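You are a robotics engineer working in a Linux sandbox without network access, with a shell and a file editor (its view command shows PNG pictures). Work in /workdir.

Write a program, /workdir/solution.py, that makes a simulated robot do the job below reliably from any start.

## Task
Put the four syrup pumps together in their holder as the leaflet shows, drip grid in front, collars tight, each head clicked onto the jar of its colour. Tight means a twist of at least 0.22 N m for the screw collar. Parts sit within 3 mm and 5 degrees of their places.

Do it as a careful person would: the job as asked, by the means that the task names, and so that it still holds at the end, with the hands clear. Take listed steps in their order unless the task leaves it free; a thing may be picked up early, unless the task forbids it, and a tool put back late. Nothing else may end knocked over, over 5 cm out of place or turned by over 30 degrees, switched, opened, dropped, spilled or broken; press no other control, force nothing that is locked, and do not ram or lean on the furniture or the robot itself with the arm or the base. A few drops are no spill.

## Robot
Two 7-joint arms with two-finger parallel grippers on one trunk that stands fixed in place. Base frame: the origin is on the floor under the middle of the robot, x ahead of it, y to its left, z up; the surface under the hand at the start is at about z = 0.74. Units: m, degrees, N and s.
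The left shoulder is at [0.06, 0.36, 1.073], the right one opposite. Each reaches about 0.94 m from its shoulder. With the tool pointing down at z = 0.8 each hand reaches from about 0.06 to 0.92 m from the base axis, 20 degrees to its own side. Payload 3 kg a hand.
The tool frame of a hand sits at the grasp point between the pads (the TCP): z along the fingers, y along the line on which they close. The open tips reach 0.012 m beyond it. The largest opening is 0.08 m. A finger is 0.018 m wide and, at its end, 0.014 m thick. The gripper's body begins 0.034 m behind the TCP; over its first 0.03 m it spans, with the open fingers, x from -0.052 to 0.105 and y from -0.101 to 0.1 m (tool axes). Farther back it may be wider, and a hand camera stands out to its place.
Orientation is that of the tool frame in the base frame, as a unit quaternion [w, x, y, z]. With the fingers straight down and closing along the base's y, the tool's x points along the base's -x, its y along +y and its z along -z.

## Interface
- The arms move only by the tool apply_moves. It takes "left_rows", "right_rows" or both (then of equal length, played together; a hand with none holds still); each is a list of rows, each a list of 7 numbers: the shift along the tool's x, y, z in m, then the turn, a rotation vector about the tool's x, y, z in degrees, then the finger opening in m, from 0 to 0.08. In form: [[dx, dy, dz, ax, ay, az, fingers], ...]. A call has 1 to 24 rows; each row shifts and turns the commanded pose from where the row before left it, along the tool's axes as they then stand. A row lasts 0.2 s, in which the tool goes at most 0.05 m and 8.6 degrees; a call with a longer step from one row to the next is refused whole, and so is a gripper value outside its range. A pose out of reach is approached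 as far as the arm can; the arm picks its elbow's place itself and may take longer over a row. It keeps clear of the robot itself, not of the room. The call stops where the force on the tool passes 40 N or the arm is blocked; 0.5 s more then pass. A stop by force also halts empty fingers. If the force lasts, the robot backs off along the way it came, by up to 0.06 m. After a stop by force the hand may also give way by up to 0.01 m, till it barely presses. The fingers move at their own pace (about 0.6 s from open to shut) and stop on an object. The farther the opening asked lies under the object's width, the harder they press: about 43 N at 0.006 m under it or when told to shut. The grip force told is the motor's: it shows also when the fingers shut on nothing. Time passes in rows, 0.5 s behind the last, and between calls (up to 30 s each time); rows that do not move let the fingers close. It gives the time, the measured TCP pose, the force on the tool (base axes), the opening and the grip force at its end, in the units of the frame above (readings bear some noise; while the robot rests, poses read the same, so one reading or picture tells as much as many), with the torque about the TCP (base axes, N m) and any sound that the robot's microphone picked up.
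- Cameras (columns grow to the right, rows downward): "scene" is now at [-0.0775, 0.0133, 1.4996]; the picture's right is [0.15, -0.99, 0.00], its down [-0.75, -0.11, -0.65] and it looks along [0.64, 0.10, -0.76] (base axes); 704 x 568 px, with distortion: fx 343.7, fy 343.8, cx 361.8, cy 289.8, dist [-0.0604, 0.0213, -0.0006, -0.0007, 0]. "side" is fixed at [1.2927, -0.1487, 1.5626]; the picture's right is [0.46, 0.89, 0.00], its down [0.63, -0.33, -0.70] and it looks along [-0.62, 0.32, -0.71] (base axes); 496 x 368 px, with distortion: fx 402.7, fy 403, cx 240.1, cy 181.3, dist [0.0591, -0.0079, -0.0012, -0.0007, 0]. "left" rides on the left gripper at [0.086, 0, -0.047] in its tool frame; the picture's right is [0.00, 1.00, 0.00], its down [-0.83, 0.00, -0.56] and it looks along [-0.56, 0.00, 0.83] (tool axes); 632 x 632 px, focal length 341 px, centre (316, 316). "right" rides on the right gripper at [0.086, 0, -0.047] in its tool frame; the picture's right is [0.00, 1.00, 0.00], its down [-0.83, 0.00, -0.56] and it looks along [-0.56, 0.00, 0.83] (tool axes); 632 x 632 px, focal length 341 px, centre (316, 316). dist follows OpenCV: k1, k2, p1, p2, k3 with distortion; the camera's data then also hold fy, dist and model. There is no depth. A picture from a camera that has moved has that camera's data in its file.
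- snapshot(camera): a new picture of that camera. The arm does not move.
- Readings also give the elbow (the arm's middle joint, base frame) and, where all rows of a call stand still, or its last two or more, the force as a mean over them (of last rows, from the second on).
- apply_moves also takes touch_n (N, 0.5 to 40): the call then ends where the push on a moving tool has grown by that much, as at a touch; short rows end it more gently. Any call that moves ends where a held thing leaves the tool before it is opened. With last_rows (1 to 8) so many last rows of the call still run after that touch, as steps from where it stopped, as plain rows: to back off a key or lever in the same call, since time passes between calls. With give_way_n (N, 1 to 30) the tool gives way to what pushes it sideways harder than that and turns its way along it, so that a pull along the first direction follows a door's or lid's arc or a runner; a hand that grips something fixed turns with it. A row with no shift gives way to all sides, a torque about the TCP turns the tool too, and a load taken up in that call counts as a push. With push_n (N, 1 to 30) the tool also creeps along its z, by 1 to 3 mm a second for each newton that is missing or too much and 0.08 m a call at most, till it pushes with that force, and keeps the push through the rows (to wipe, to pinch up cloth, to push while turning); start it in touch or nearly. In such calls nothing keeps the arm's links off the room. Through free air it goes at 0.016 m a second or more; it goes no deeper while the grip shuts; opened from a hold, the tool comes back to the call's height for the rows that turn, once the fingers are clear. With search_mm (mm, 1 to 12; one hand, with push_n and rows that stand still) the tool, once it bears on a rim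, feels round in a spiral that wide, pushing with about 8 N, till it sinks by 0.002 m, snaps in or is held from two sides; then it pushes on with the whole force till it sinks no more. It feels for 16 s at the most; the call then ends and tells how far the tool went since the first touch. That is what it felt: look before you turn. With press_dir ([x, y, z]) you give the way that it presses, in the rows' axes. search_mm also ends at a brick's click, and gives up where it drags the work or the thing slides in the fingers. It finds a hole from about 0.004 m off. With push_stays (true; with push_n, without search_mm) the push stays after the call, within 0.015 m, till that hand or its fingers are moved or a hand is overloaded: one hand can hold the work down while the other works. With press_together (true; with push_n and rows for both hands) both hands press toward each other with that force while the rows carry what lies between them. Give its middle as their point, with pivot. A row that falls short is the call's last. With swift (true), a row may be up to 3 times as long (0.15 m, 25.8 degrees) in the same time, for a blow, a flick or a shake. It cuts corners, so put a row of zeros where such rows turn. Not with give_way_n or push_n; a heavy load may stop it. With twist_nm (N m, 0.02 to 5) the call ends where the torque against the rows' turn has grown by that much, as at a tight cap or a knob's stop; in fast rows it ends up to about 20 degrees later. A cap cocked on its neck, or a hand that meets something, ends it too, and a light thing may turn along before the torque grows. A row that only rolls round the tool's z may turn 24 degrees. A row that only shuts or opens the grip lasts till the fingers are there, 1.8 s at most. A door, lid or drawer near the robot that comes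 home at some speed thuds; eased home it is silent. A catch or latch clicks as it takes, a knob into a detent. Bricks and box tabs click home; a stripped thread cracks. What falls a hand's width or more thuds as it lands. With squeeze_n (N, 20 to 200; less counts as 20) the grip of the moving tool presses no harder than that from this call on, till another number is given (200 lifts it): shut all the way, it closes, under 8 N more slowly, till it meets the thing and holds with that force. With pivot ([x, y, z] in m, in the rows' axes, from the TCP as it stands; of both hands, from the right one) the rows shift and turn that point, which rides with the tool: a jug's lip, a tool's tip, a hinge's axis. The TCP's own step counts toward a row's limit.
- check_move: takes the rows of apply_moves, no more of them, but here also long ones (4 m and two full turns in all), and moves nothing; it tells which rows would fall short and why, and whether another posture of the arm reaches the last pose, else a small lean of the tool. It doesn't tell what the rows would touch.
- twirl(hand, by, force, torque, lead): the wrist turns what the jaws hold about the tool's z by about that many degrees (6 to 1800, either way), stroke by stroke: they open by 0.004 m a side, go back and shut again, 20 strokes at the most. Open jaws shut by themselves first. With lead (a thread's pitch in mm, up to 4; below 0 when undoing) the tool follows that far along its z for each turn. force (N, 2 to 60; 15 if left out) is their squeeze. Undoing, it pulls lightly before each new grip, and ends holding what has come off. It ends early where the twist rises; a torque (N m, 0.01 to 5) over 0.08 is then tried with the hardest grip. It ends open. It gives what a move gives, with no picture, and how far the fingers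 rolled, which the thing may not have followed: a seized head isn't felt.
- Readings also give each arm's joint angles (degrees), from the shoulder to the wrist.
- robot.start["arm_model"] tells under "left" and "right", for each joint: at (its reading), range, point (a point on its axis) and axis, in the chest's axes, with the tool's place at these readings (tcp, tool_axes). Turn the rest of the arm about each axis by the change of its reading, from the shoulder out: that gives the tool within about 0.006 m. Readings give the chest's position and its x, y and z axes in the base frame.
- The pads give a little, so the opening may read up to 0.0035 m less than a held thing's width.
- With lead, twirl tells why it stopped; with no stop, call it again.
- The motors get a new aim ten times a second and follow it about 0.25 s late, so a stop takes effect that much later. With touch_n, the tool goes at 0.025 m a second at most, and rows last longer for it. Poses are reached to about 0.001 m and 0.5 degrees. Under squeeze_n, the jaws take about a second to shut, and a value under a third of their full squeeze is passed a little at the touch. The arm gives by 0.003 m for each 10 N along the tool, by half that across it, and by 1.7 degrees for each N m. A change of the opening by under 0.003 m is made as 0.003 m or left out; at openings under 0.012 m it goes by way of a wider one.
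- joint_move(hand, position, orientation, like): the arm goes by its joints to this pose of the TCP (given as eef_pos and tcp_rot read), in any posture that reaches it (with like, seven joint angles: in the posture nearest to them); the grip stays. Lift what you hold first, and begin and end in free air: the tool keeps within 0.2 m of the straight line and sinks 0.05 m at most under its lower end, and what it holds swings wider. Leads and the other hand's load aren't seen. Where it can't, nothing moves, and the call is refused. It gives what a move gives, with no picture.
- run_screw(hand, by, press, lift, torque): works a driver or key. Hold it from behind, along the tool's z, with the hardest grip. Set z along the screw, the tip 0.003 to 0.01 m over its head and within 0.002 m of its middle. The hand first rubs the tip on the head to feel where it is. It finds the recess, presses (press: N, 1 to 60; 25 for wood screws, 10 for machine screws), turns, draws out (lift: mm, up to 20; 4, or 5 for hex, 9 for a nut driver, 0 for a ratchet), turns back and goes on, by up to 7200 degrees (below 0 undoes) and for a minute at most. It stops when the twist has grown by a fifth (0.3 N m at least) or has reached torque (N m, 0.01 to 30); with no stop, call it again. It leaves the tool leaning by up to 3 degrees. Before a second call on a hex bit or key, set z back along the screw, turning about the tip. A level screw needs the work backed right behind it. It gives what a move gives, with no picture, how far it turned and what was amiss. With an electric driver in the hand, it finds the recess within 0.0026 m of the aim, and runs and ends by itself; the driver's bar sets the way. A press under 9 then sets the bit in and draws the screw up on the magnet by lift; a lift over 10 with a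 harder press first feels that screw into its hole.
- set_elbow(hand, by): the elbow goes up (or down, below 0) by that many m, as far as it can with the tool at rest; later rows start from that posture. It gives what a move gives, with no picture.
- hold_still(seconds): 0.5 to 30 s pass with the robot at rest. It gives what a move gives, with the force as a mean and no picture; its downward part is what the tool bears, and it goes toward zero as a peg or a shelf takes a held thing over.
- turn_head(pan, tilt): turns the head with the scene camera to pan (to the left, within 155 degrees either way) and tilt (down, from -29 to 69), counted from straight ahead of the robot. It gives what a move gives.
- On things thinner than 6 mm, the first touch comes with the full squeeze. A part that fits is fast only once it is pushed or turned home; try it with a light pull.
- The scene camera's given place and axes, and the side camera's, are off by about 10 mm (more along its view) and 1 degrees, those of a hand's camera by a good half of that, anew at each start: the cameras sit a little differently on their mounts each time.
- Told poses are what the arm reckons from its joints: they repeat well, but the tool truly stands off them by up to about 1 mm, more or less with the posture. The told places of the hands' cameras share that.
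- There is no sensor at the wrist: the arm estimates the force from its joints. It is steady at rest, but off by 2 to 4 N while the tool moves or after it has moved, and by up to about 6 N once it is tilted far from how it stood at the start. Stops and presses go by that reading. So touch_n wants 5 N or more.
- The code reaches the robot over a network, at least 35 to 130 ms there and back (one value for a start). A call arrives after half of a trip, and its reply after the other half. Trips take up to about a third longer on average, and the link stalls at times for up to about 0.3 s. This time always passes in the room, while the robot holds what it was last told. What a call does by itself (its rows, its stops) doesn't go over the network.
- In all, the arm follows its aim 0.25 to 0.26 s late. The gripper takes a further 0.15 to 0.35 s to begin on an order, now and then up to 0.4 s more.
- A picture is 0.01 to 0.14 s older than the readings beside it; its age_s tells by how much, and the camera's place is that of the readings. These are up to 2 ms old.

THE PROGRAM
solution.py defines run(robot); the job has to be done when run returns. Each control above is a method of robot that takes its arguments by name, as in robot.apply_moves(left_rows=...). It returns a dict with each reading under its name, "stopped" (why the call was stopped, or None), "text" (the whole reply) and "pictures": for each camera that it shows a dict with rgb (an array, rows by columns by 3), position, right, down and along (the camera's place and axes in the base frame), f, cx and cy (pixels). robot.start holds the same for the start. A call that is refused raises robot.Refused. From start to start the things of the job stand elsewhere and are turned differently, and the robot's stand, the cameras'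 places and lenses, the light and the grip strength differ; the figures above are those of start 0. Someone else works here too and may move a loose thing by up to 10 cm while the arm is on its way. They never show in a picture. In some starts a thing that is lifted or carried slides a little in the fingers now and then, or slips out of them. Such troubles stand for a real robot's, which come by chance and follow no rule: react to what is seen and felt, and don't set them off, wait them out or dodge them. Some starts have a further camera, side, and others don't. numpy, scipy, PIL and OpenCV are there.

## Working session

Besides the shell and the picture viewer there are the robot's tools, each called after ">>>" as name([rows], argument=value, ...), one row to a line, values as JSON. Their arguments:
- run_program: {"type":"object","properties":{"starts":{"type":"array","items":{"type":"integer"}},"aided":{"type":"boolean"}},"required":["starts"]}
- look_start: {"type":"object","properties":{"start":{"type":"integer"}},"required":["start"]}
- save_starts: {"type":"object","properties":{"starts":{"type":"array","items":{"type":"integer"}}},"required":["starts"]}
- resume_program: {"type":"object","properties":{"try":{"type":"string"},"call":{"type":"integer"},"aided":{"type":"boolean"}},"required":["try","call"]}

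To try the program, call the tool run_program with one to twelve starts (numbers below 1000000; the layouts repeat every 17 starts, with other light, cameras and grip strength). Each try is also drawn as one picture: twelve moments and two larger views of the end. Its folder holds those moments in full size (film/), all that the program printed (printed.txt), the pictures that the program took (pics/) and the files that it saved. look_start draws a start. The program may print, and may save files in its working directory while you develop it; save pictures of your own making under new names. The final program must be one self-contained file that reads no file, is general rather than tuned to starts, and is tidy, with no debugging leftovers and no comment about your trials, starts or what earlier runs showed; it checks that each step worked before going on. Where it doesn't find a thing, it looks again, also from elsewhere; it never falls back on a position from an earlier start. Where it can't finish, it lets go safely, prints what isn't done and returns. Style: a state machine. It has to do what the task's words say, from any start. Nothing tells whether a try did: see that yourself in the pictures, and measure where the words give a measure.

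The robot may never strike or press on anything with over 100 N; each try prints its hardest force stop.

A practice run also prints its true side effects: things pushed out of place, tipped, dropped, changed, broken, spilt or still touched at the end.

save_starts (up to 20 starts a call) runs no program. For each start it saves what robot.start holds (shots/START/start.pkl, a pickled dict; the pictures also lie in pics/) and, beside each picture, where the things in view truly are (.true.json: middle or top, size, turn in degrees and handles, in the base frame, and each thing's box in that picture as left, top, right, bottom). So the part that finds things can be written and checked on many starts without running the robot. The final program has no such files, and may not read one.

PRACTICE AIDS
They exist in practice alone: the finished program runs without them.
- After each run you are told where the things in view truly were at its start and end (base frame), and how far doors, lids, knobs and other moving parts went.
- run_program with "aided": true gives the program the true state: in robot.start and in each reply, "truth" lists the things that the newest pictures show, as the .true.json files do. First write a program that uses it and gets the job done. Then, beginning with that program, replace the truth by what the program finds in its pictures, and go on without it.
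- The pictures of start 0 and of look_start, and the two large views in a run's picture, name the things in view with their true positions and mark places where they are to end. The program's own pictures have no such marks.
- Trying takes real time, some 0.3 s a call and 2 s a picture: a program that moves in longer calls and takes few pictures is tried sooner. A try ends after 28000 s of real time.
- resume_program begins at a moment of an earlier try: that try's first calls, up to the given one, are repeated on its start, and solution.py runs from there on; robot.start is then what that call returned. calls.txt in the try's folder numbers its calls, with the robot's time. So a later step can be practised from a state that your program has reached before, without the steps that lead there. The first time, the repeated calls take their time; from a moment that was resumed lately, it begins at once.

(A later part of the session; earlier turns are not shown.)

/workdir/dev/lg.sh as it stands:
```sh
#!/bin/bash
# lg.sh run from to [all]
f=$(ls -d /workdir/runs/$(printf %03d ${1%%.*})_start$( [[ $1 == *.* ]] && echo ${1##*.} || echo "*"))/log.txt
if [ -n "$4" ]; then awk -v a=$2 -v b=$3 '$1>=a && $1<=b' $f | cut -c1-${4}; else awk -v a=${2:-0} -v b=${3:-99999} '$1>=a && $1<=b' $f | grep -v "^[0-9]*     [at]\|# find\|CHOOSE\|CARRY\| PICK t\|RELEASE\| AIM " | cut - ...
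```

```bash
cd /workdir/src; cat a_geometry.py f_rig.py
```

```text
"""Assembles four syrup pumps in their holder, in the order of the leaflet.

The hand cameras are calibrated on a survey of the table.  Every thing is found by fitting its
outline to the pictures.  A planner chooses hand, grasp and way from these poses, and a state
machine (class Job) fits one part after the other and checks each before it goes on.
Units are m, N and degrees.  A pose is a 4 x 4 matrix, in the base frame unless said otherwise.
"""
import bisect
import contextlib
import copy
import enum
import functools
import itertools
import math
from dataclasses import dataclass, field, replace

import cv2
import numpy as np
from scipy import ndimage
from scipy.optimize import least_squares
from scipy.spatial import ConvexHull, KDTree
from scipy.spatial.transform import Rotation

HANDS = ("left", "right")
FLAVOURS = ("red", "yellow", "green", "purple")  # the pockets from left to right, seen from the front
TABLE_Z = 0.74
X, Y, Z = np.eye(3)


# ---------------------------------------------------------------- poses

def make_pose(position=(0, 0, 0), rotation=np.eye(3)):
    pose = np.eye(4)
    pose[:3, :3], pose[:3, 3] = rotation, position
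    return pose


def shift(x=0.0, y=0.0, z=0.0):
    return make_pose((x, y, z))


def turn(axis, degrees):
    return make_pose(rotation=cv2.Rodrigues(np.multiply(axis, math.radians(degrees) / math.hypot(*axis)))[0])


def twist(values):
    """The pose for a shift and a rotation vector in radians."""
    return make_pose(values[:3], Rotation.from_rotvec(values[3:]).as_matrix())


def at_height(pose, height):
    return shift(z=height - pose[2, 3]) @ pose


def inverse(pose):
    return make_pose(-pose[:3, 3] @ pose[:3, :3], pose[:3, :3].T)


def apply(pose, points):
    return np.asarray(points) @ pose[:3, :3].T + pose[:3, 3]


def unit(vectors):
    vectors = np.asarray(vectors, float)
    return vectors / np.maximum(np.linalg.norm(vectors, axis=-1, keepdims=True), 1e-12)


def distance(a, b):
    return float(np.linalg.norm(a[:3, 3] - b[:3, 3]))


def angle(a, b):
    cosine = (np.trace(a[:3, :3].T @ b[:3, :3]) - 1) / 2
    return math.degrees(math.acos(np.clip(cosine, -1, 1)))


def alike(a, b, length, degrees):
    return distance(a, b) < length and angle(a, b) < degrees


def lean(pose):
    """How far the pose's z axis leans from straight up."""
    return math.degrees(math.acos(np.clip(pose[2, 2], -1, 1)))


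def heading(vector):
    return math.degrees(math.atan2(vector[1], vector[0]))


def blend(a, b, shares):
    """Poses on the straight way from a to b."""
    shares = np.asarray(shares, float)[:, None]
    rotation = Rotation.from_matrix(a[:3, :3].T @ b[:3, :3]).as_rotvec()
    poses = np.tile(np.eye(4), (len(shares), 1, 1))
    poses[:, :3, :3] = a[:3, :3] @ Rotation.from_rotvec(shares * rotation).as_matrix()
    poses[:, :3, 3] = a[:3, 3] + shares * (b[:3, 3] - a[:3, 3])
    return poses


def downward(position, yaw=0.0, pitch=0.0):
    """A tool pose with the fingers down.  At yaw 0 the camera is on the robot's side and a
    positive pitch points the fingers ahead."""
    return make_pose(position) @ turn(Z, yaw) @ turn(Y, 180 - pitch)


# ---------------------------------------------------------------- shapes

class Solid:
    """A convex piece.  Only pieces with a colour are looked for in pictures."""

    def __init__(self, corners, colour=None):
        self.corners, self.colour = np.array(corners, float), colour
        self.low, self.high = self.corners.min(0), self.corners.max(0)
        self.marking = self.high[2] - self.low[2] < 0.0005  # it stands for a patch on another piece
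        size = np.linalg.norm(self.high - self.low)
        hull = ConvexHull(self.corners)
        self.planes = np.unique(hull.equations.round(6), axis=0)
        self.edges = self._sample_edges(hull, np.clip(size / 50, 0.002, 0.008))
        self.cloud = self._sample_faces(hull, np.clip(size / 50, 0.004, 0.010))

    @staticmethod
    def _sample_edges(hull, spacing):
        """Rows of point, direction and the normals of the two faces that meet there."""
        rows, normals = [], hull.equations[:, :3]
        for face, neighbours in enumerate(hull.neighbors):
            for corner, other in enumerate(neighbours):
                if other > face and normals[face] @ normals[other] < 0.9999:
                    a, b = hull.points[np.delete(hull.simplices[face], corner)]
                    count = max(1, round(np.linalg.norm(b - a) / spacing))
                    rows += [(a + (b - a) * (k + 0.5) / count, unit(b - a), normals[face], normals[other])
                             for k in range(count)]
        return np.array(rows)

    @staticmethod
    def _sample_faces(hull, spacing):
        points = [hull.points]
        for triangle in hull.points[hull.simplices]:
            count = math.ceil(np.linalg.norm(triangle - np.roll(triangle, 1, 0), axis=1).max() / spacing * 1.5)
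            i, j = np.triu_indices(count + 1)
            points.append(np.c_[i, j - i, count - j] / count @ triangle)
        points = np.vstack(points)
        first = np.unique(np.round(points / spacing), axis=0, return_index=True)[1]
        return points[np.union1d(first, np.arange(len(hull.points)))]

    def depth(self, points):
        """About how far the points lie inside; below 0 outside."""
        return -(points @ self.planes[:, :3].T + self.planes[:, 3]).max(1)

    def entry(self, eye, points):
        """Where the rays from the eye (0) through the points (1) enter; infinite if they miss."""
        rate = (points - eye) @ self.planes[:, :3].T
        cross = -(self.planes[:, :3] @ eye + self.planes[:, 3]) / np.where(abs(rate) < 1e-12, 1e-12, rate)
        enter = np.where(rate < 0, cross, 0).max(1)
        return np.where(enter < np.where(rate >= 0, cross, np.inf).min(1), enter, np.inf)


def box(xs, ys, zs, colour=None):
    return Solid(list(itertools.product(xs, ys, zs)), colour)


def lathe(profile, colour=None):
    """A round piece about z, from pairs of height and radius."""
    angles = np.radians(np.arange(0, 360, 15))
    return Solid([(r * 1.004 * math.cos(a), r * 1.004 * math.sin(a), z) for z, r in profile for a in angles], colour)


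class Shape:
    """A union of solids."""

    def __init__(self, *solids):
        self.solids = solids
        self.corners = np.vstack([solid.corners for solid in solids])
        self.cloud = np.vstack([solid.cloud for solid in solids])
        self.middle = (self.corners.min(0) + self.corners.max(0)) / 2
        self.radius = np.linalg.norm(self.corners - self.middle, axis=1).max()

    def depth(self, points):
        return np.max([solid.depth(points) for solid in self.solids], axis=0)

    def height(self, pose):
        """How far the lowest point is above the table."""
        return apply(pose, self.corners)[:, 2].min() - TABLE_Z

    def scatter(self, least, most):
        """Points near the surface that lie between two depths."""
        chance = np.random.default_rng(0)
        solids = [solid for solid in self.solids if not solid.marking and solid.colour != "metal"]
        skin = np.vstack([chance.choice(part, 300) for solid in solids for part in (solid.cloud, solid.corners)])
        points = skin + chance.uniform(-0.012, 0.012, skin.shape)
        depth = self.depth(points)
        return chance.permutation(points[(least < depth) & (depth < most)])[:110]


# The holder's origin is on the table under the middle of the pockets; its x points to the front.
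POCKETS = dict(zip(FLAVOURS, (-0.135, -0.045, 0.045, 0.135)))
FLOOR, BLOCK_TOP, TRAY_MIDDLE = 0.004, 0.032, 0.071
JAR_HALF, JAR_SHOULDER, JAR_TOP = 0.028, 0.088, 0.104
GRID_TOP, COLLAR_TOP, HEAD_TOP, STEM_TOP = 0.020, 0.019, 0.028, 0.061


def holder_shape():
    half = 0.029
    ribs = [-0.18, *(y + side * half for y in POCKETS.values() for side in (-1, 1)), 0.18]
    return Shape(
        box((-0.037, 0.101), (-0.18, 0.18), (0, FLOOR)),
        box((-0.037, -half), (-0.18, 0.18), (0, BLOCK_TOP)), box((half, 0.043), (-0.18, 0.18), (0, BLOCK_TOP)),
        *(box((-half, half), ribs[k:k + 2], (0, BLOCK_TOP)) for k in range(0, len(ribs), 2)),
        box((0.097, 0.101), (-0.18, 0.18), (0, 0.012)),
        *(box((0.043, 0.097), (side * 0.166, side * 0.18), (0, 0.012)) for side in (-1, 1)),
        *(box((-0.01, 0.01), (side * 0.18, side * 0.2), (0, 0.007)) for side in (-1, 1)),
        *(box((0.0295, 0.042), (y - half, y + half), (BLOCK_TOP, BLOCK_TOP + 0.0003), colour)
          for colour, y in POCKETS.items()))


def jar_shape(colour):
    a, b = JAR_HALF, JAR_HALF - 0.0028
    rings = [(b, b, 0), (a, b, 0.0028), (b, a, 0.0028), (a, b, 0.085), (b, a, 0.085), (b, b, JAR_SHOULDER)]
    corners = [(i * x, j * y, z) for x, y, z in rings for i in (-1, 1) for j in (-1, 1)]
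    return Shape(Solid(corners, colour), lathe([(JAR_SHOULDER, 0.0155), (JAR_TOP, 0.0155)], colour))


def head_shape(colour):
    return Shape(lathe([(0, 0.016), (0.025, 0.016), (HEAD_TOP, 0.013)], colour),
                 box((0.014, 0.0595), (-0.0042, 0.0042), (0.0165, 0.0245), colour),
                 box((0.052, 0.0595), (-0.004, 0.004), (0.010, 0.017), colour))


# Origins: a pump body's in the middle of its chamber, with z toward the stem; the leaflet's in
# the middle of its lower edge; all others' in the middle of their foot.
SHAPES = {
    "holder": holder_shape(),
    "stand": Shape(box((-0.065, 0.065), (-0.065, 0.065), (0, 0.098), "blue")),
    "leaflet": Shape(Solid([(x, y, z) for y in (-0.21, 0.21) for x, z in ((0, 0.003), (-0.15, 0.263), (-0.153, 0.26))],
                           "white"),
                     Solid([(x, y, z) for y in (-0.205, 0.205) for x, z in ((-0.004, 0), (-0.15, 0.25), (-0.16, 0))])),
    "grid": Shape(Solid([(i * x, j * y, z) for i in (-1, 1) for j in (-1, 1) for x, y, z in
                         ((0.025, 0.165, 0), (0.025, 0.165, 0.018), (0.023, 0.163, GRID_TOP))], "black")),
    "collar": Shape(lathe([(0, 0.022), (0.0175, 0.022)], "black"),
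                    lathe([(0.0175, 0.022), (COLLAR_TOP, 0.0205)], "metal"),
                    lathe([(COLLAR_TOP, 0.0094), (COLLAR_TOP + 0.0001, 0.0094)], "black")),
    "body": Shape(lathe([(-0.027, 0.004), (-0.015, 0.011), (0.015, 0.011)], "white"),
                  lathe([(-0.0765, 0.003), (-0.074, 0.004), (-0.027, 0.004)], "white"),
                  lathe([(0.015, 0.016), (0.018, 0.016)], "white"), lathe([(0.018, 0.009), (0.033, 0.009)], "white"),
                  lathe([(0.033, 0.0057), (STEM_TOP, 0.0057)], "metal")),
    "open pads": Shape(*(box((-0.0095, 0.0083), (side * 0.0403, side * 0.0496), (-0.0041, 0.0112), "black")
                         for side in (-1, 1))),
    **{f"{colour} jar": jar_shape(colour) for colour in FLAVOURS},
    **{f"{colour} head": head_shape(colour) for colour in FLAVOURS},
}


@dataclass(eq=False)
class Thing:
    name: str
    pose: np.ndarray = None  # None while its place is not known

    @property
    def shape(self):
        return SHAPES[self.name]

    @property
    def kind(self):
        return self.name.split()[-1]

    @property
    def middle(self):
        return apply(self.pose, self.shape.middle)


# Boxes in the tool frame, as their lowest and highest corners.
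HAND_BOXES = [((-0.023, -0.102, -0.100), (0.023, 0.102, -0.034)),  # palm
              ((-0.027, -0.102, -0.100), (0.027, 0.102, -0.060)),
              ((-0.053, -0.019, -0.100), (-0.023, 0.019, -0.045)),  # plug
              ((0.070, -0.017, -0.095), (0.109, 0.017, -0.044)),  # camera
              ((0.023, -0.017, -0.104), (0.080, 0.017, -0.070)),  # camera bracket
              ((-0.046, -0.046, -0.210), (0.046, 0.046, -0.100)),  # last link
              ((-0.030, -0.095, -0.155), (0.030, 0.095, -0.100))]


def finger_boxes(opening):
    steps = ((0.009, 0.015, 0.004, 0.012), (0.009, 0.018, -0.008, 0.004), (0.0105, 0.0195, -0.013, -0.008),
             (0.0105, 0.022, -0.022, -0.013), (0.0105, 0.0265, -0.036, -0.022))  # half width, thickness, top, bottom
    return [((-half, near, top), (half, near + thick, bottom))
            for half, thick, top, bottom in steps for near in (opening / 2, -opening / 2 - thick)]


# ---------------------------------------------------------------- the robot

MOST_ROWS = 24
EMPTY, LOADED, SLOW = (0.045, 8.0), (0.03, 6.0), (0.01, 3.0)  # how far a row goes and turns
GIVE = 0.00025  # how far the arm yields to a newton
OVERHEAD_Z = 1.10
# The left hand's places, each with yaw and pitch; the right hand mirrors them.
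SURVEY = ((0.46, 0.48, 1.08, 0, -15), (0.46, 0.17, 1.08, 0, -15), (0.68, 0.15, 1.08, 0, -10),
          (0.68, 0.48, 1.08, 0, -10), (0.74, 0.40, 1.08, -80, 0), (0.76, 0.33, 1.08, -170, 0),
          (0.72, 0.17, 1.06, -120, -5), (0.58, 0.17, 1.06, -60, 0), (0.55, 0.30, 1.08, 30, 0))
PARK = (0.58, 0.56, 1.13, 0, 0)


class Trouble(Exception):
    """A step did not work."""


def mirrored(hand, x, y, z, yaw, pitch):
    side = 1 if hand == "left" else -1
    return downward((x, side * y, z), side * yaw, pitch)


def paced(poses, step, degrees):
    """Runs of row poses along a way.  Each fits into one call and begins and ends gently."""
    lengths = [max(distance(a, b) / step, angle(a, b) / degrees, 1e-6) for a, b in itertools.pairwise(poses)]
    marks = np.cumsum([0, *lengths])
    runs = math.ceil(marks[-1] / (MOST_ROWS - 2))
    rows = np.arange(math.ceil(marks[-1] / runs + 1.5))
    speeds = np.minimum(1, np.minimum((rows + 1) / 2, (len(rows) - rows) / 3))
    for run in range(runs):
        places = np.interp((run + np.cumsum(speeds) / speeds.sum()) * marks[-1] / runs, marks, range(len(poses)))
        firsts = np.minimum(places.astype(int), len(poses) - 2)
        yield [blend(poses[first], poses[first + 1], [place - first])[0] for place, first in zip(places, firsts)]


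class Rig:
    """The two hands and their cameras.  Rows are steps from the commanded pose, so that is kept."""

    def __init__(self, robot):
        self.robot, self.readings, self.mounts = robot, robot.start, {}
        self.commanded = {hand: self.pose(hand) for hand in HANDS}
        self.fingers = {hand: self.opening(hand) for hand in HANDS}

    def pose(self, hand):
        rotation = Rotation.from_quat(np.roll(self.readings[f"{hand}_tcp_rot"], -1))
        return make_pose(self.readings[f"{hand}_eef_pos"], rotation.as_matrix())

    def opening(self, hand):
        return float(np.clip(self.readings[f"{hand}_opening"], 0, 0.08))

    def told(self, words):
        return words in self.readings["text"]

    def call(self, control, **arguments):
        try:
            self.readings = getattr(self.robot, control)(**arguments)
        except self.robot.Refused as refusal:
            raise Trouble(f"{control} was refused: {refusal}") from refusal

    def sync(self, hand):
        self.commanded[hand] = self.pose(hand)

    def row(self, hand, step):
        return np.r_[step[:3, 3], Rotation.from_matrix(step[:3, :3]).as_rotvec(True), self.fingers[hand]].tolist()

    def play(self, runs, **options):
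        """One call that leads each hand through its poses.  Tells whether a touch ended it."""
        rows, count = {}, max(map(len, runs.values()))
        for hand, poses in runs.items():
            poses = [self.commanded[hand], *poses, *[poses[-1]] * (count - len(poses))]
            steps = [inverse(a) @ b for a, b in itertools.pairwise(poses)]
            rows[f"{hand}_rows"] = [self.row(hand, step) for step in steps]
        self.call("apply_moves", **rows, **options)
        stopped = self.readings["stopped"]
        for hand, poses in runs.items():
            self.commanded[hand] = self.pose(hand) if stopped else poses[-1]
        if stopped and not ("touch_n" in options and ("the force on the tool" in stopped or "blocked" in stopped)):
            raise Trouble(f"the hand was stopped: {stopped}")
        return bool(stopped)

    def follow(self, hand, poses, pace):
        """Leads a hand along a way through free air."""
        for way in (poses, poses[-1:]):
            if not alike(self.commanded[hand], self.pose(hand), 0.0015, 0.7):
                self.sync(hand)
            for run in paced([self.commanded[hand], *way], *pace):
                self.play({hand: run})
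            if alike(self.pose(hand), poses[-1], 0.005, 3):
                return
            if not alike(self.pose(hand), poses[-1], 0.02, 8):
                break
        if not alike(self.pose(hand), poses[-1], 0.008, 4):
            raise Trouble(f"the {hand} hand fell short")

    def push(self, hand, poses, step, **options):
        """Leads a hand through poses in short rows.  Tells whether a touch ended that."""
        rows = []
        for a, b in itertools.pairwise([self.commanded[hand], *poses]):
            count = math.ceil(max(distance(a, b) / step, angle(a, b) / 2, 1))
            rows += list(blend(a, b, np.arange(1, count + 1) / count))
        return any(self.play({hand: rows[first:first + MOST_ROWS]}, **options)
                   for first in range(0, len(rows), MOST_ROWS))

    def grip(self, hand, opening):
        self.fingers[hand] = min(opening, 0.08)
        self.play({hand: [self.commanded[hand]]})

    def press(self, hand, force):
        """Presses straight down, then takes the load off the arm.  Tells whether something clicked."""
        down = (-self.pose(hand)[2, :3]).tolist()
        self.call("apply_moves", **{f"{hand}_rows": [self.row(hand, np.eye(4))] * 10}, push_n=force, press_dir=down)
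        clicked = self.told("snap")
        self.sync(hand)
        self.play({hand: [shift(z=GIVE * max(0, self.readings[f"{hand}_force"][2])) @ self.commanded[hand]] * 2})
        self.sync(hand)
        return clicked or self.told("snap")

    def joints(self, hand):
        return np.radians(self.readings[f"{hand}_joint angles"])

    def raise_elbow(self, hand, by):
        self.call("set_elbow", hand=hand, by=float(by))
        self.sync(hand)

    def take_posture(self, hand, joints):
        """Brings an arm into another posture for the same pose of its hand."""
        with contextlib.suppress(Trouble):
            self.call("joint_move", hand=hand, position=self.readings[f"{hand}_eef_pos"],
                      orientation=self.readings[f"{hand}_tcp_rot"], like=np.degrees(joints).tolist())
        self.sync(hand)

    def twirl(self, hand, degrees, lead, torque):
        """Turns a collar.  Tells how far the fingers rolled and whether the torque was reached."""
        self.call("twirl", hand=hand, by=degrees, force=15, torque=torque, lead=lead)
        self.sync(hand)
        self.fingers[hand] = self.opening(hand)
        return abs(self.readings["fingers rolled"]), self.told("rose to the torque")

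    def look(self, *hands):
        self.call("hold_still", seconds=0.5)
        pictures = {hand: self.robot.snapshot(camera=hand)["pictures"][hand] for hand in hands}
        return [View(pictures[hand], hand, self.pose(hand), self.opening(hand), self.mounts) for hand in hands]

    def move_both(self, goals):
        ways = [list(paced([self.commanded[hand], goals[hand]], *EMPTY)) for hand in HANDS]
        for runs in itertools.zip_longest(*ways):
            self.play({hand: run for hand, run in zip(HANDS, runs) if run})

    def survey(self, offset):
        """Views of the whole table from overhead; the offset moves them back and outward."""
        self.fingers, views = dict.fromkeys(HANDS, 0.08), []
        self.move_both({hand: shift(z=max(0, OVERHEAD_Z - self.pose(hand)[2, 3])) @ self.pose(hand) for hand in HANDS})
        for x, y, *rest in SURVEY:
            for hand in HANDS:
                self.sync(hand)
            self.move_both({hand: mirrored(hand, x - offset, y + offset, *rest) for hand in HANDS})
            views += self.look(*HANDS)
        return views
```

```bash
cd /workdir/src; sed -n 284,312p g_job.py; cd ../dev; ./lg.sh 39.44 90 118 220; cat instr.py | head -120
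```

```text
        self.check_grip()
        self.loaded, self.rig.fingers[self.move.hand] = True, 0

    def descend(self, pose):
        """Lowers the open hand by feel."""
        hand = self.move.hand
        self.rig.sync(hand)
        if self.rig.push(hand, [pose], 0.004, touch_n=8) and distance(self.rig.pose(hand), pose) > 0.003:
            raise Trouble("the fingers met something")

    def lower(self, depth, touch, step=0.002):
        """Lowers the held part to so far under its target, or till it touches.  Gives how far it
        then is above the target."""
        hand, tool = self.move.hand, self.placing.home
        self.rig.sync(hand)
        level = shift(z=max(-depth, self.rig.pose(hand)[2, 3] - tool[2, 3] - step)) @ tool
        self.rig.push(hand, [level, shift(z=-depth) @ tool], step, touch_n=touch)
        return self.rig.pose(hand)[2, 3] - tool[2, 3]

    def withdraw(self):
        """Lifts the open hand off a thing, to where it can look at it."""
        hand = self.move.hand
        self.rig.sync(hand)
        tool = self.rig.pose(hand)
        under_spout = self.move.thing.kind == "head" and self.move.grasp and not self.move.grasp.fitting
        clear = tool @ shift(z=-0.035) if under_spout else raised(tool, 0.03)
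        self.rig.follow(hand, [clear, self.arms[hand].within_reach(clear, hover(tool)[2, 3])], SLOW)

    def touch_top(self, depth):
90     apply l 4  [0.4549, 0.1959, 0.8023] [-0.4, -0.2, 0.2] 0.0019 [25, 16, -1, 144, -16, 30, 8]
90 AIM t160 left body
91     apply l 2  [0.4551, 0.1959, 0.8027] [-0.3, -0.3, 0.2] 0.0019 [25, 16, -1, 144, -16, 30, 8]
93 FIT t162 left body
94     apply l 14 T6 [0.4552, 0.1957, 0.7783] [-0.7, -0.4, 2.8] 0.0019 [25, 20, -2, 143, -16, 26, 9]
94 RELEASE t166 left body
95     apply l 1  [0.4551, 0.1965, 0.7778] [-0.1, -0.4, 1.0] 0.0128 [25, 20, -2, 143, -16, 26, 9]
96     apply l 13  [0.4532, 0.1935, 0.8903] [0.0, -0.3, -0.7] 0.0128 [24, 2, 1, 145, -11, 42, 4]
98 CHOOSE t171
98 CHOOSE t171
98   plan SLIDE left grid [0.758 0.149 0.772] lean0 c7.8 cpu20
98 SLIDE t171 left grid
99     apply l 9  [0.7587, 0.1484, 0.8899] [0.0, -0.1, -0.2] 0.0399 [20, 44, -4, 80, 4, 56, 17]
101 CHOOSE t204
101   plan SLIDE left grid [0.764 0.149 0.772] lean0 c8.1 cpu19
101 SLIDE t204 left grid
102     apply l 2  [0.7638, 0.1486, 0.8897] [0.0, 0.1, 0.1] 0.0399 [20, 45, -4, 79, 4, 56, 16]
105     apply l 23 T8 [0.7639, 0.1484, 0.803] [0.3, -0.5, 0.2] 0.0399 [20, 53, -4, 78, 4, 49, 16]
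107 CHOOSE t232
107   plan SLIDE left grid [0.758 0.149 0.772] lean0 c7.7 cpu20
107 SLIDE t232 left grid
108     apply l 4  [0.7634, 0.1479, 0.8906] [-0.4, -0.4, -0.4] 0.0399 [20, 45, -4, 79, 3, 57, 16]
109     apply l 2  [0.7581, 0.148, 0.8903] [0.5, 0.4, 0.1] 0.0399 [20, 44, -4, 81, 3, 56, 16]
111 CHOOSE t256
111   plan SLIDE left grid [0.764 0.149 0.772] lean0 c8.1 cpu18
111 SLIDE t256 left grid
112     apply l 2  [0.7631, 0.1487, 0.8906] [-1.0, 0.3, 0.2] 0.0399 [20, 45, -4, 79, 3, 57, 16]
115     apply l 23 T8 [0.7661, 0.1488, 0.8005] [0.1, 0.1, 1.5] 0.0399 [19, 54, -3, 77, 4, 50, 16]
117 CHOOSE t283
117   plan SLIDE left grid [0.758 0.149 0.772] lean0 c8.0 cpu18
117 SLIDE t283 left grid
118     apply l 4  [0.766, 0.1486, 0.8909] [-0.2, -0.3, -1.8] 0.0399 [19, 45, -4, 78, 3, 57, 16]


# ================= development instrumentation
import pickle as _pk, time as _tm, base64 as _b64, zlib as _zl
np.set_printoptions(precision=4, suppress=True, linewidth=200)
MAXS=9; MAXT=4500
class _Dev: surveys=0; t0=_tm.time(); calls=0; log=open('log.txt','w'); views=[]; state=''; states={}; truth={}
def L(*a): print(_Dev.calls,*a,file=_Dev.log,flush=True)
class _Robot:
    def __init__(s,r): s._r=r; s.start=r.start; s.Refused=r.Refused
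    def __getattr__(s,n):
        f=getattr(s._r,n)
        def g(**k):
            r=f(**k); _Dev.calls+=1
            if n=='snapshot':
                p=dict(r['pictures'][k['camera']]); p['rgb']=cv2.imencode('.jpg',p['rgb'],[cv2.IMWRITE_JPEG_QUALITY,97,cv2.IMWRITE_JPEG_SAMPLING_FACTOR,cv2.IMWRITE_JPEG_SAMPLING_FACTOR_444])[1]
                j=_Dev.job; h=k['camera']
                _pk.dump(dict(call=_Dev.calls,state=_Dev.state,hand=h,pic=p,tool=j.rig.pose(h),opening=j.rig.opening(h),truth=r.get('truth'),mounts=dict(j.rig.mounts),
                   things=[(t.name,t.pose) for t in j.things],thing=j.things.index(j.move.thing) if j.move else None,grasp=j.move.grasp.pose if j.move and j.move.grasp else None),_Dev.vf); _Dev.vf.flush(); _Dev.vf=_Dev.vf if _Dev.vf.tell()<3e7 else open('views%05d.pkl'%_Dev.calls,'wb')
                _Dev.truth=r.get('truth')
            elif n not in('hold_still','check_move'):
                hs=[h for h in HANDS if h+'_rows' in k or k.get('hand')==h]
                if len(hs)==1:
                    h=hs[0]; heard=[l[:70] for l in r['text'].split('\n') if l.startswith(('heard','fingers rolled','note','short')) or 'stopped' in l and 'None' not in l]
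                    L('   ',n[:5],h[0],len(k.get(h+'_rows',[])),'T%s'%k.get('touch_n','') if 'touch_n' in k else '',r[h+'_eef_pos'],r[h+'_force'],r[h+'_opening'],[round(a) for a in r[h+'_joint angles']],*heard)
            return r
        return g
def _tp(t):
    n=t['name']; c=np.array(t['centre']); yaw=t['yaw']; COL={'straw':'red','pinea':'yellow','mint ':'green','grape':'purple'}
    if 'jar' in n: return COL[n[:5]]+' jar',c
    if 'head' in n: return n.split()[0]+' head',c
    return next((k for k in ('collar','grid','body') if k in n),n),c
_fo=fit_outline
def fit_outline(thing,pose,views,others,freedom,*a,**k):
    f=_fo(thing,pose,views,others,freedom,*a,**k)
    import sys; who=sys._getframe(1).f_code.co_name; who=sys._getframe(2).f_code.co_name if who=="fit_loose" else who; who='check_load' if who.startswith('<') and sys._getframe(2).f_code.co_name=='check_load' else who
    if who in('sight','sits','check_load','aim') or who=='watch' and f.count>20 and f.quality<0.35:
        fr=k.get('frame'); fr=make_pose(apply(pose,thing.shape.middle)) if fr is None else fr; d=inverse(fr)@f.pose@inverse(pose)@fr
        m=apply(f.pose,thing.shape.middle); e=[c-m for n,c in map(_tp,_Dev.truth or []) if n==thing.name]
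        L('  #',who,thing.name,'q%.2f n%d'%(f.quality,f.count),(d[:3,3]*1e3).round(1),Rotation.from_matrix(d[:3,:3]).as_rotvec(True).round(1),'err %s'%(min(e,key=np.linalg.norm)*1e3).round(1) if e else '')
    return f
_find=find
def find(volume,name,*a):
    r=_find(volume,name,*a); L('  # find',name,[(round(f.quality,2),*f.pose[:3,3].round(3).tolist(),round(lean(f.pose))) for f in r]); return r
def _wrap(name):
    f=getattr(Job,name)
    def g(s):
        _Dev.state=name; m=s.move; t0=_tm.process_time()
        d={k:v for k,v in s.__dict__.items() if k!='rig' and not callable(v)}; d['rig']=(s.rig.mounts,s.rig.commanded,s.rig.fingers)
        _Dev.states[_Dev.calls,name]=_pk.dumps(_plain(d)); _pk.dump(_Dev.states,open('states.pkl','wb'))
        L(name.upper(),'t%.0f'%s.rig.readings['time'],*([m.hand,m.thing.name] if m and name!='choose' else []))
        try: r=f(s)
        except Trouble as e: L('!!! TROUBLE',e); raise
        if name=='choose' and s.move:
            m=s.move; t=m.poses[0]; L('  plan',r.name,m.hand,m.thing.name,t[:3,3].round(3),'lean%.0f c%.1f'%(180-lean(t),m.cost),*([(m.grasp.pose[:3,3]*1e3).round(),'skew%.0f'%angle(m.grasp.swing,np.eye(4)),s.placing.seat,'c%.1f'%s.placing.cost] if s.placing else []),'cpu%.0f'%(_tm.process_time()-t0))
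        _Dev.surveys+=name=='survey'
        if _Dev.surveys>=MAXS and name=='survey' or _tm.time()-_Dev.t0>MAXT or STOP and STOP(s,name,r): print('dev stop'); return State.END
        return r
    setattr(Job,name,g)
def _plain(o,memo=None):
    memo={} if memo is None else memo
    if id(o) in memo: return memo[id(o)]
    if isinstance(o,(Thing,Move,Grasp,Arm)):
        r=memo[id(o)]={'__c':type(o).__name__}; r.update({k:_plain(v,memo) for k,v in o.__dict__.items()}); return r
    if isinstance(o,dict): return {'__d':[(_plain(k,memo),_plain(v,memo)) for k,v in o.items()]}
    if isinstance(o,set): return {'__s':[_plain(v,memo) for v in o]}
    if isinstance(o,(list,tuple)): return type(o)(_plain(v,memo) for v in o)
    return o
def _unplain(o,memo):
    if isinstance(o,dict):
        if id(o) in memo: return memo[id(o)]
        if '__c' in o:
            r=memo[id(o)]=object.__new__(globals()[o['__c']]); r.__dict__.update({k:_unplain(v,memo) for k,v in o.items() if k!='__c'}); return r
        if '__s' in o: return {_unplain(v,memo) for v in o['__s']}
        return {_unplain(k,memo):_unplain(v,memo) for k,v in o['__d']}
    if isinstance(o,(list,tuple)): return type(o)(_unplain(v,memo) for v in o)
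    return o
for _s in State:
    if _s is not State.END: _wrap(_s.name.lower())
STOP=None; RESUME=None; HOOK=None
def run(robot):
    robot=_Robot(robot); _Dev.vf=open('views.pkl','wb'); t0=_tm.time()
    if RESUME:
        _Dev.calls,first,blob=RESUME; j=_Dev.job=object.__new__(Job); d=_unplain(_pk.loads(_zl.decompress(_b64.b64decode(blob))),{})
        if 'left_eef_pos' not in robot.start: robot.start=robot._r.hold_still(seconds=0.5); _Dev.calls+=1
        mounts,cmd,fing=d.pop('rig'); j.__dict__.update({'turns':0,**d}); j.rig=Rig(robot); j.rig.mounts,j.rig.commanded,j.rig.fingers=mounts,cmd,fing
        sv=j.survey
        def once(): del j.survey; return State[first.upper()]
        j.survey=once
    else: j=_Dev.job=Job(robot)
    if HOOK: HOOK(j)
    try: j.run()
    except Exception:
        import traceback; L(traceback.format_exc()); print('CRASH',traceback.format_exc()[-250:])
    print('calls',_Dev.calls,'t %.0f real %.0f cpu %.0f'%(j.rig.readings['time'],_tm.time()-t0,_tm.process_time()))
```

```bash
cd /workdir/dev; cat lg2.sh; ./lg2.sh 39.44 98 122 200; cat vw.py | head -60
```

```text
#!/bin/bash
# compact full log without joints
./lg.sh $1 $2 $3 400 | sed -E 's/\[[-0-9]+(, [-0-9]+){6}\]//; s/ +/ /g; s/stopped in row ([0-9]+).*hand\): /STOP\1 /; s/apply //; s/the force on the tool changed.*//' | cut -c1-${4:-120}
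98 CHOOSE t171
98 CHOOSE t171
98 plan SLIDE left grid [0.758 0.149 0.772] lean0 c7.8 cpu20
98 SLIDE t171 left grid
99 l 9 [0.7587, 0.1484, 0.8899] [0.0, -0.1, -0.2] 0.0399 
101 CHOOSE t204
101 plan SLIDE left grid [0.764 0.149 0.772] lean0 c8.1 cpu19
101 SLIDE t204 left grid
102 l 2 [0.7638, 0.1486, 0.8897] [0.0, 0.1, 0.1] 0.0399 
105 l 23 T8 [0.7639, 0.1484, 0.803] [0.3, -0.5, 0.2] 0.0399 
107 CHOOSE t232
107 plan SLIDE left grid [0.758 0.149 0.772] lean0 c7.7 cpu20
107 SLIDE t232 left grid
108 l 4 [0.7634, 0.1479, 0.8906] [-0.4, -0.4, -0.4] 0.0399 
109 l 2 [0.7581, 0.148, 0.8903] [0.5, 0.4, 0.1] 0.0399 
111 CHOOSE t256
111 plan SLIDE left grid [0.764 0.149 0.772] lean0 c8.1 cpu18
111 SLIDE t256 left grid
112 l 2 [0.7631, 0.1487, 0.8906] [-1.0, 0.3, 0.2] 0.0399 
115 l 23 T8 [0.7661, 0.1488, 0.8005] [0.1, 0.1, 1.5] 0.0399 
117 CHOOSE t283
117 plan SLIDE left grid [0.758 0.149 0.772] lean0 c8.0 cpu18
117 SLIDE t283 left grid
118 l 4 [0.766, 0.1486, 0.8909] [-0.2, -0.3, -1.8] 0.0399 
119 l 2 [0.7585, 0.148, 0.8902] [0.0, 0.8, -0.2] 0.0399 
121 CHOOSE t305
121 plan SLIDE left grid [0.764 0.149 0.772] lean0 c8.0 cpu19
121 SLIDE t305 left grid
122 l 2 [0.7633, 0.1486, 0.8896] [-0.2, -0.3, -0.4] 0.0399 
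from off import *
def records(run):
    r,_,st=str(run).partition('.'); out=[]
    for n in sorted(glob.glob(glob.glob('/workdir/runs/%03d_start%s'%(int(r),st or '*'))[0]+'/views*.pkl')):
        f=open(n,'rb')
        while True:
            try: out.append(pickle.load(f))
            except EOFError: break
    return out
def view(r):
    p=dict(r['pic']); p['rgb']=cv2.imdecode(p['rgb'],1); return View(p,r['hand'],r['tool'],r['opening'],r['mounts'])
def things(r):
    K=[Thing(n,p) for n,p in r['things']]; t=K[r['thing']] if r['thing'] is not None else None
    if t is not None and r['grasp'] is not None and r['opening']<0.06 and r['state'] in('aim','pick','carry') and r['tool'][2,3]>0 and held(r,t): t.pose=r['tool']@inverse(r['grasp'])
    return [k for k in K if k.pose is not None],t
def held(r,t): return r['state']=='aim' or r['opening']<{'body':0.0235,'jar':0.058,'collar':0.046,'head':0.034,'grid':0.052}[t.kind] and (t.kind!='body' or abs(r['opening']-0.0254)>0.002 and abs(r['opening']-0.017)>0.002)
if __name__=='__main__':
    R={r['call']:r for r in records(sys.argv[1])}; ims=[]; crop='c' in sys.argv; raw='r' in sys.argv
    for c in [int(a) for a in sys.argv[2:] if a.isdigit()]:
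        r=R[c]; v=view(r); K,t=things(r)
        im=overlay(v,[] if raw else K,2,(t.middle,200)) if crop else cv2.resize(overlay(v,[] if raw else K),(480,480),interpolation=cv2.INTER_AREA)
        im=np.ascontiguousarray(im); cv2.putText(im,str(c),(4,18),0,.6,(255,255,0),2); ims.append(im)
    sheet(ims,3)
```

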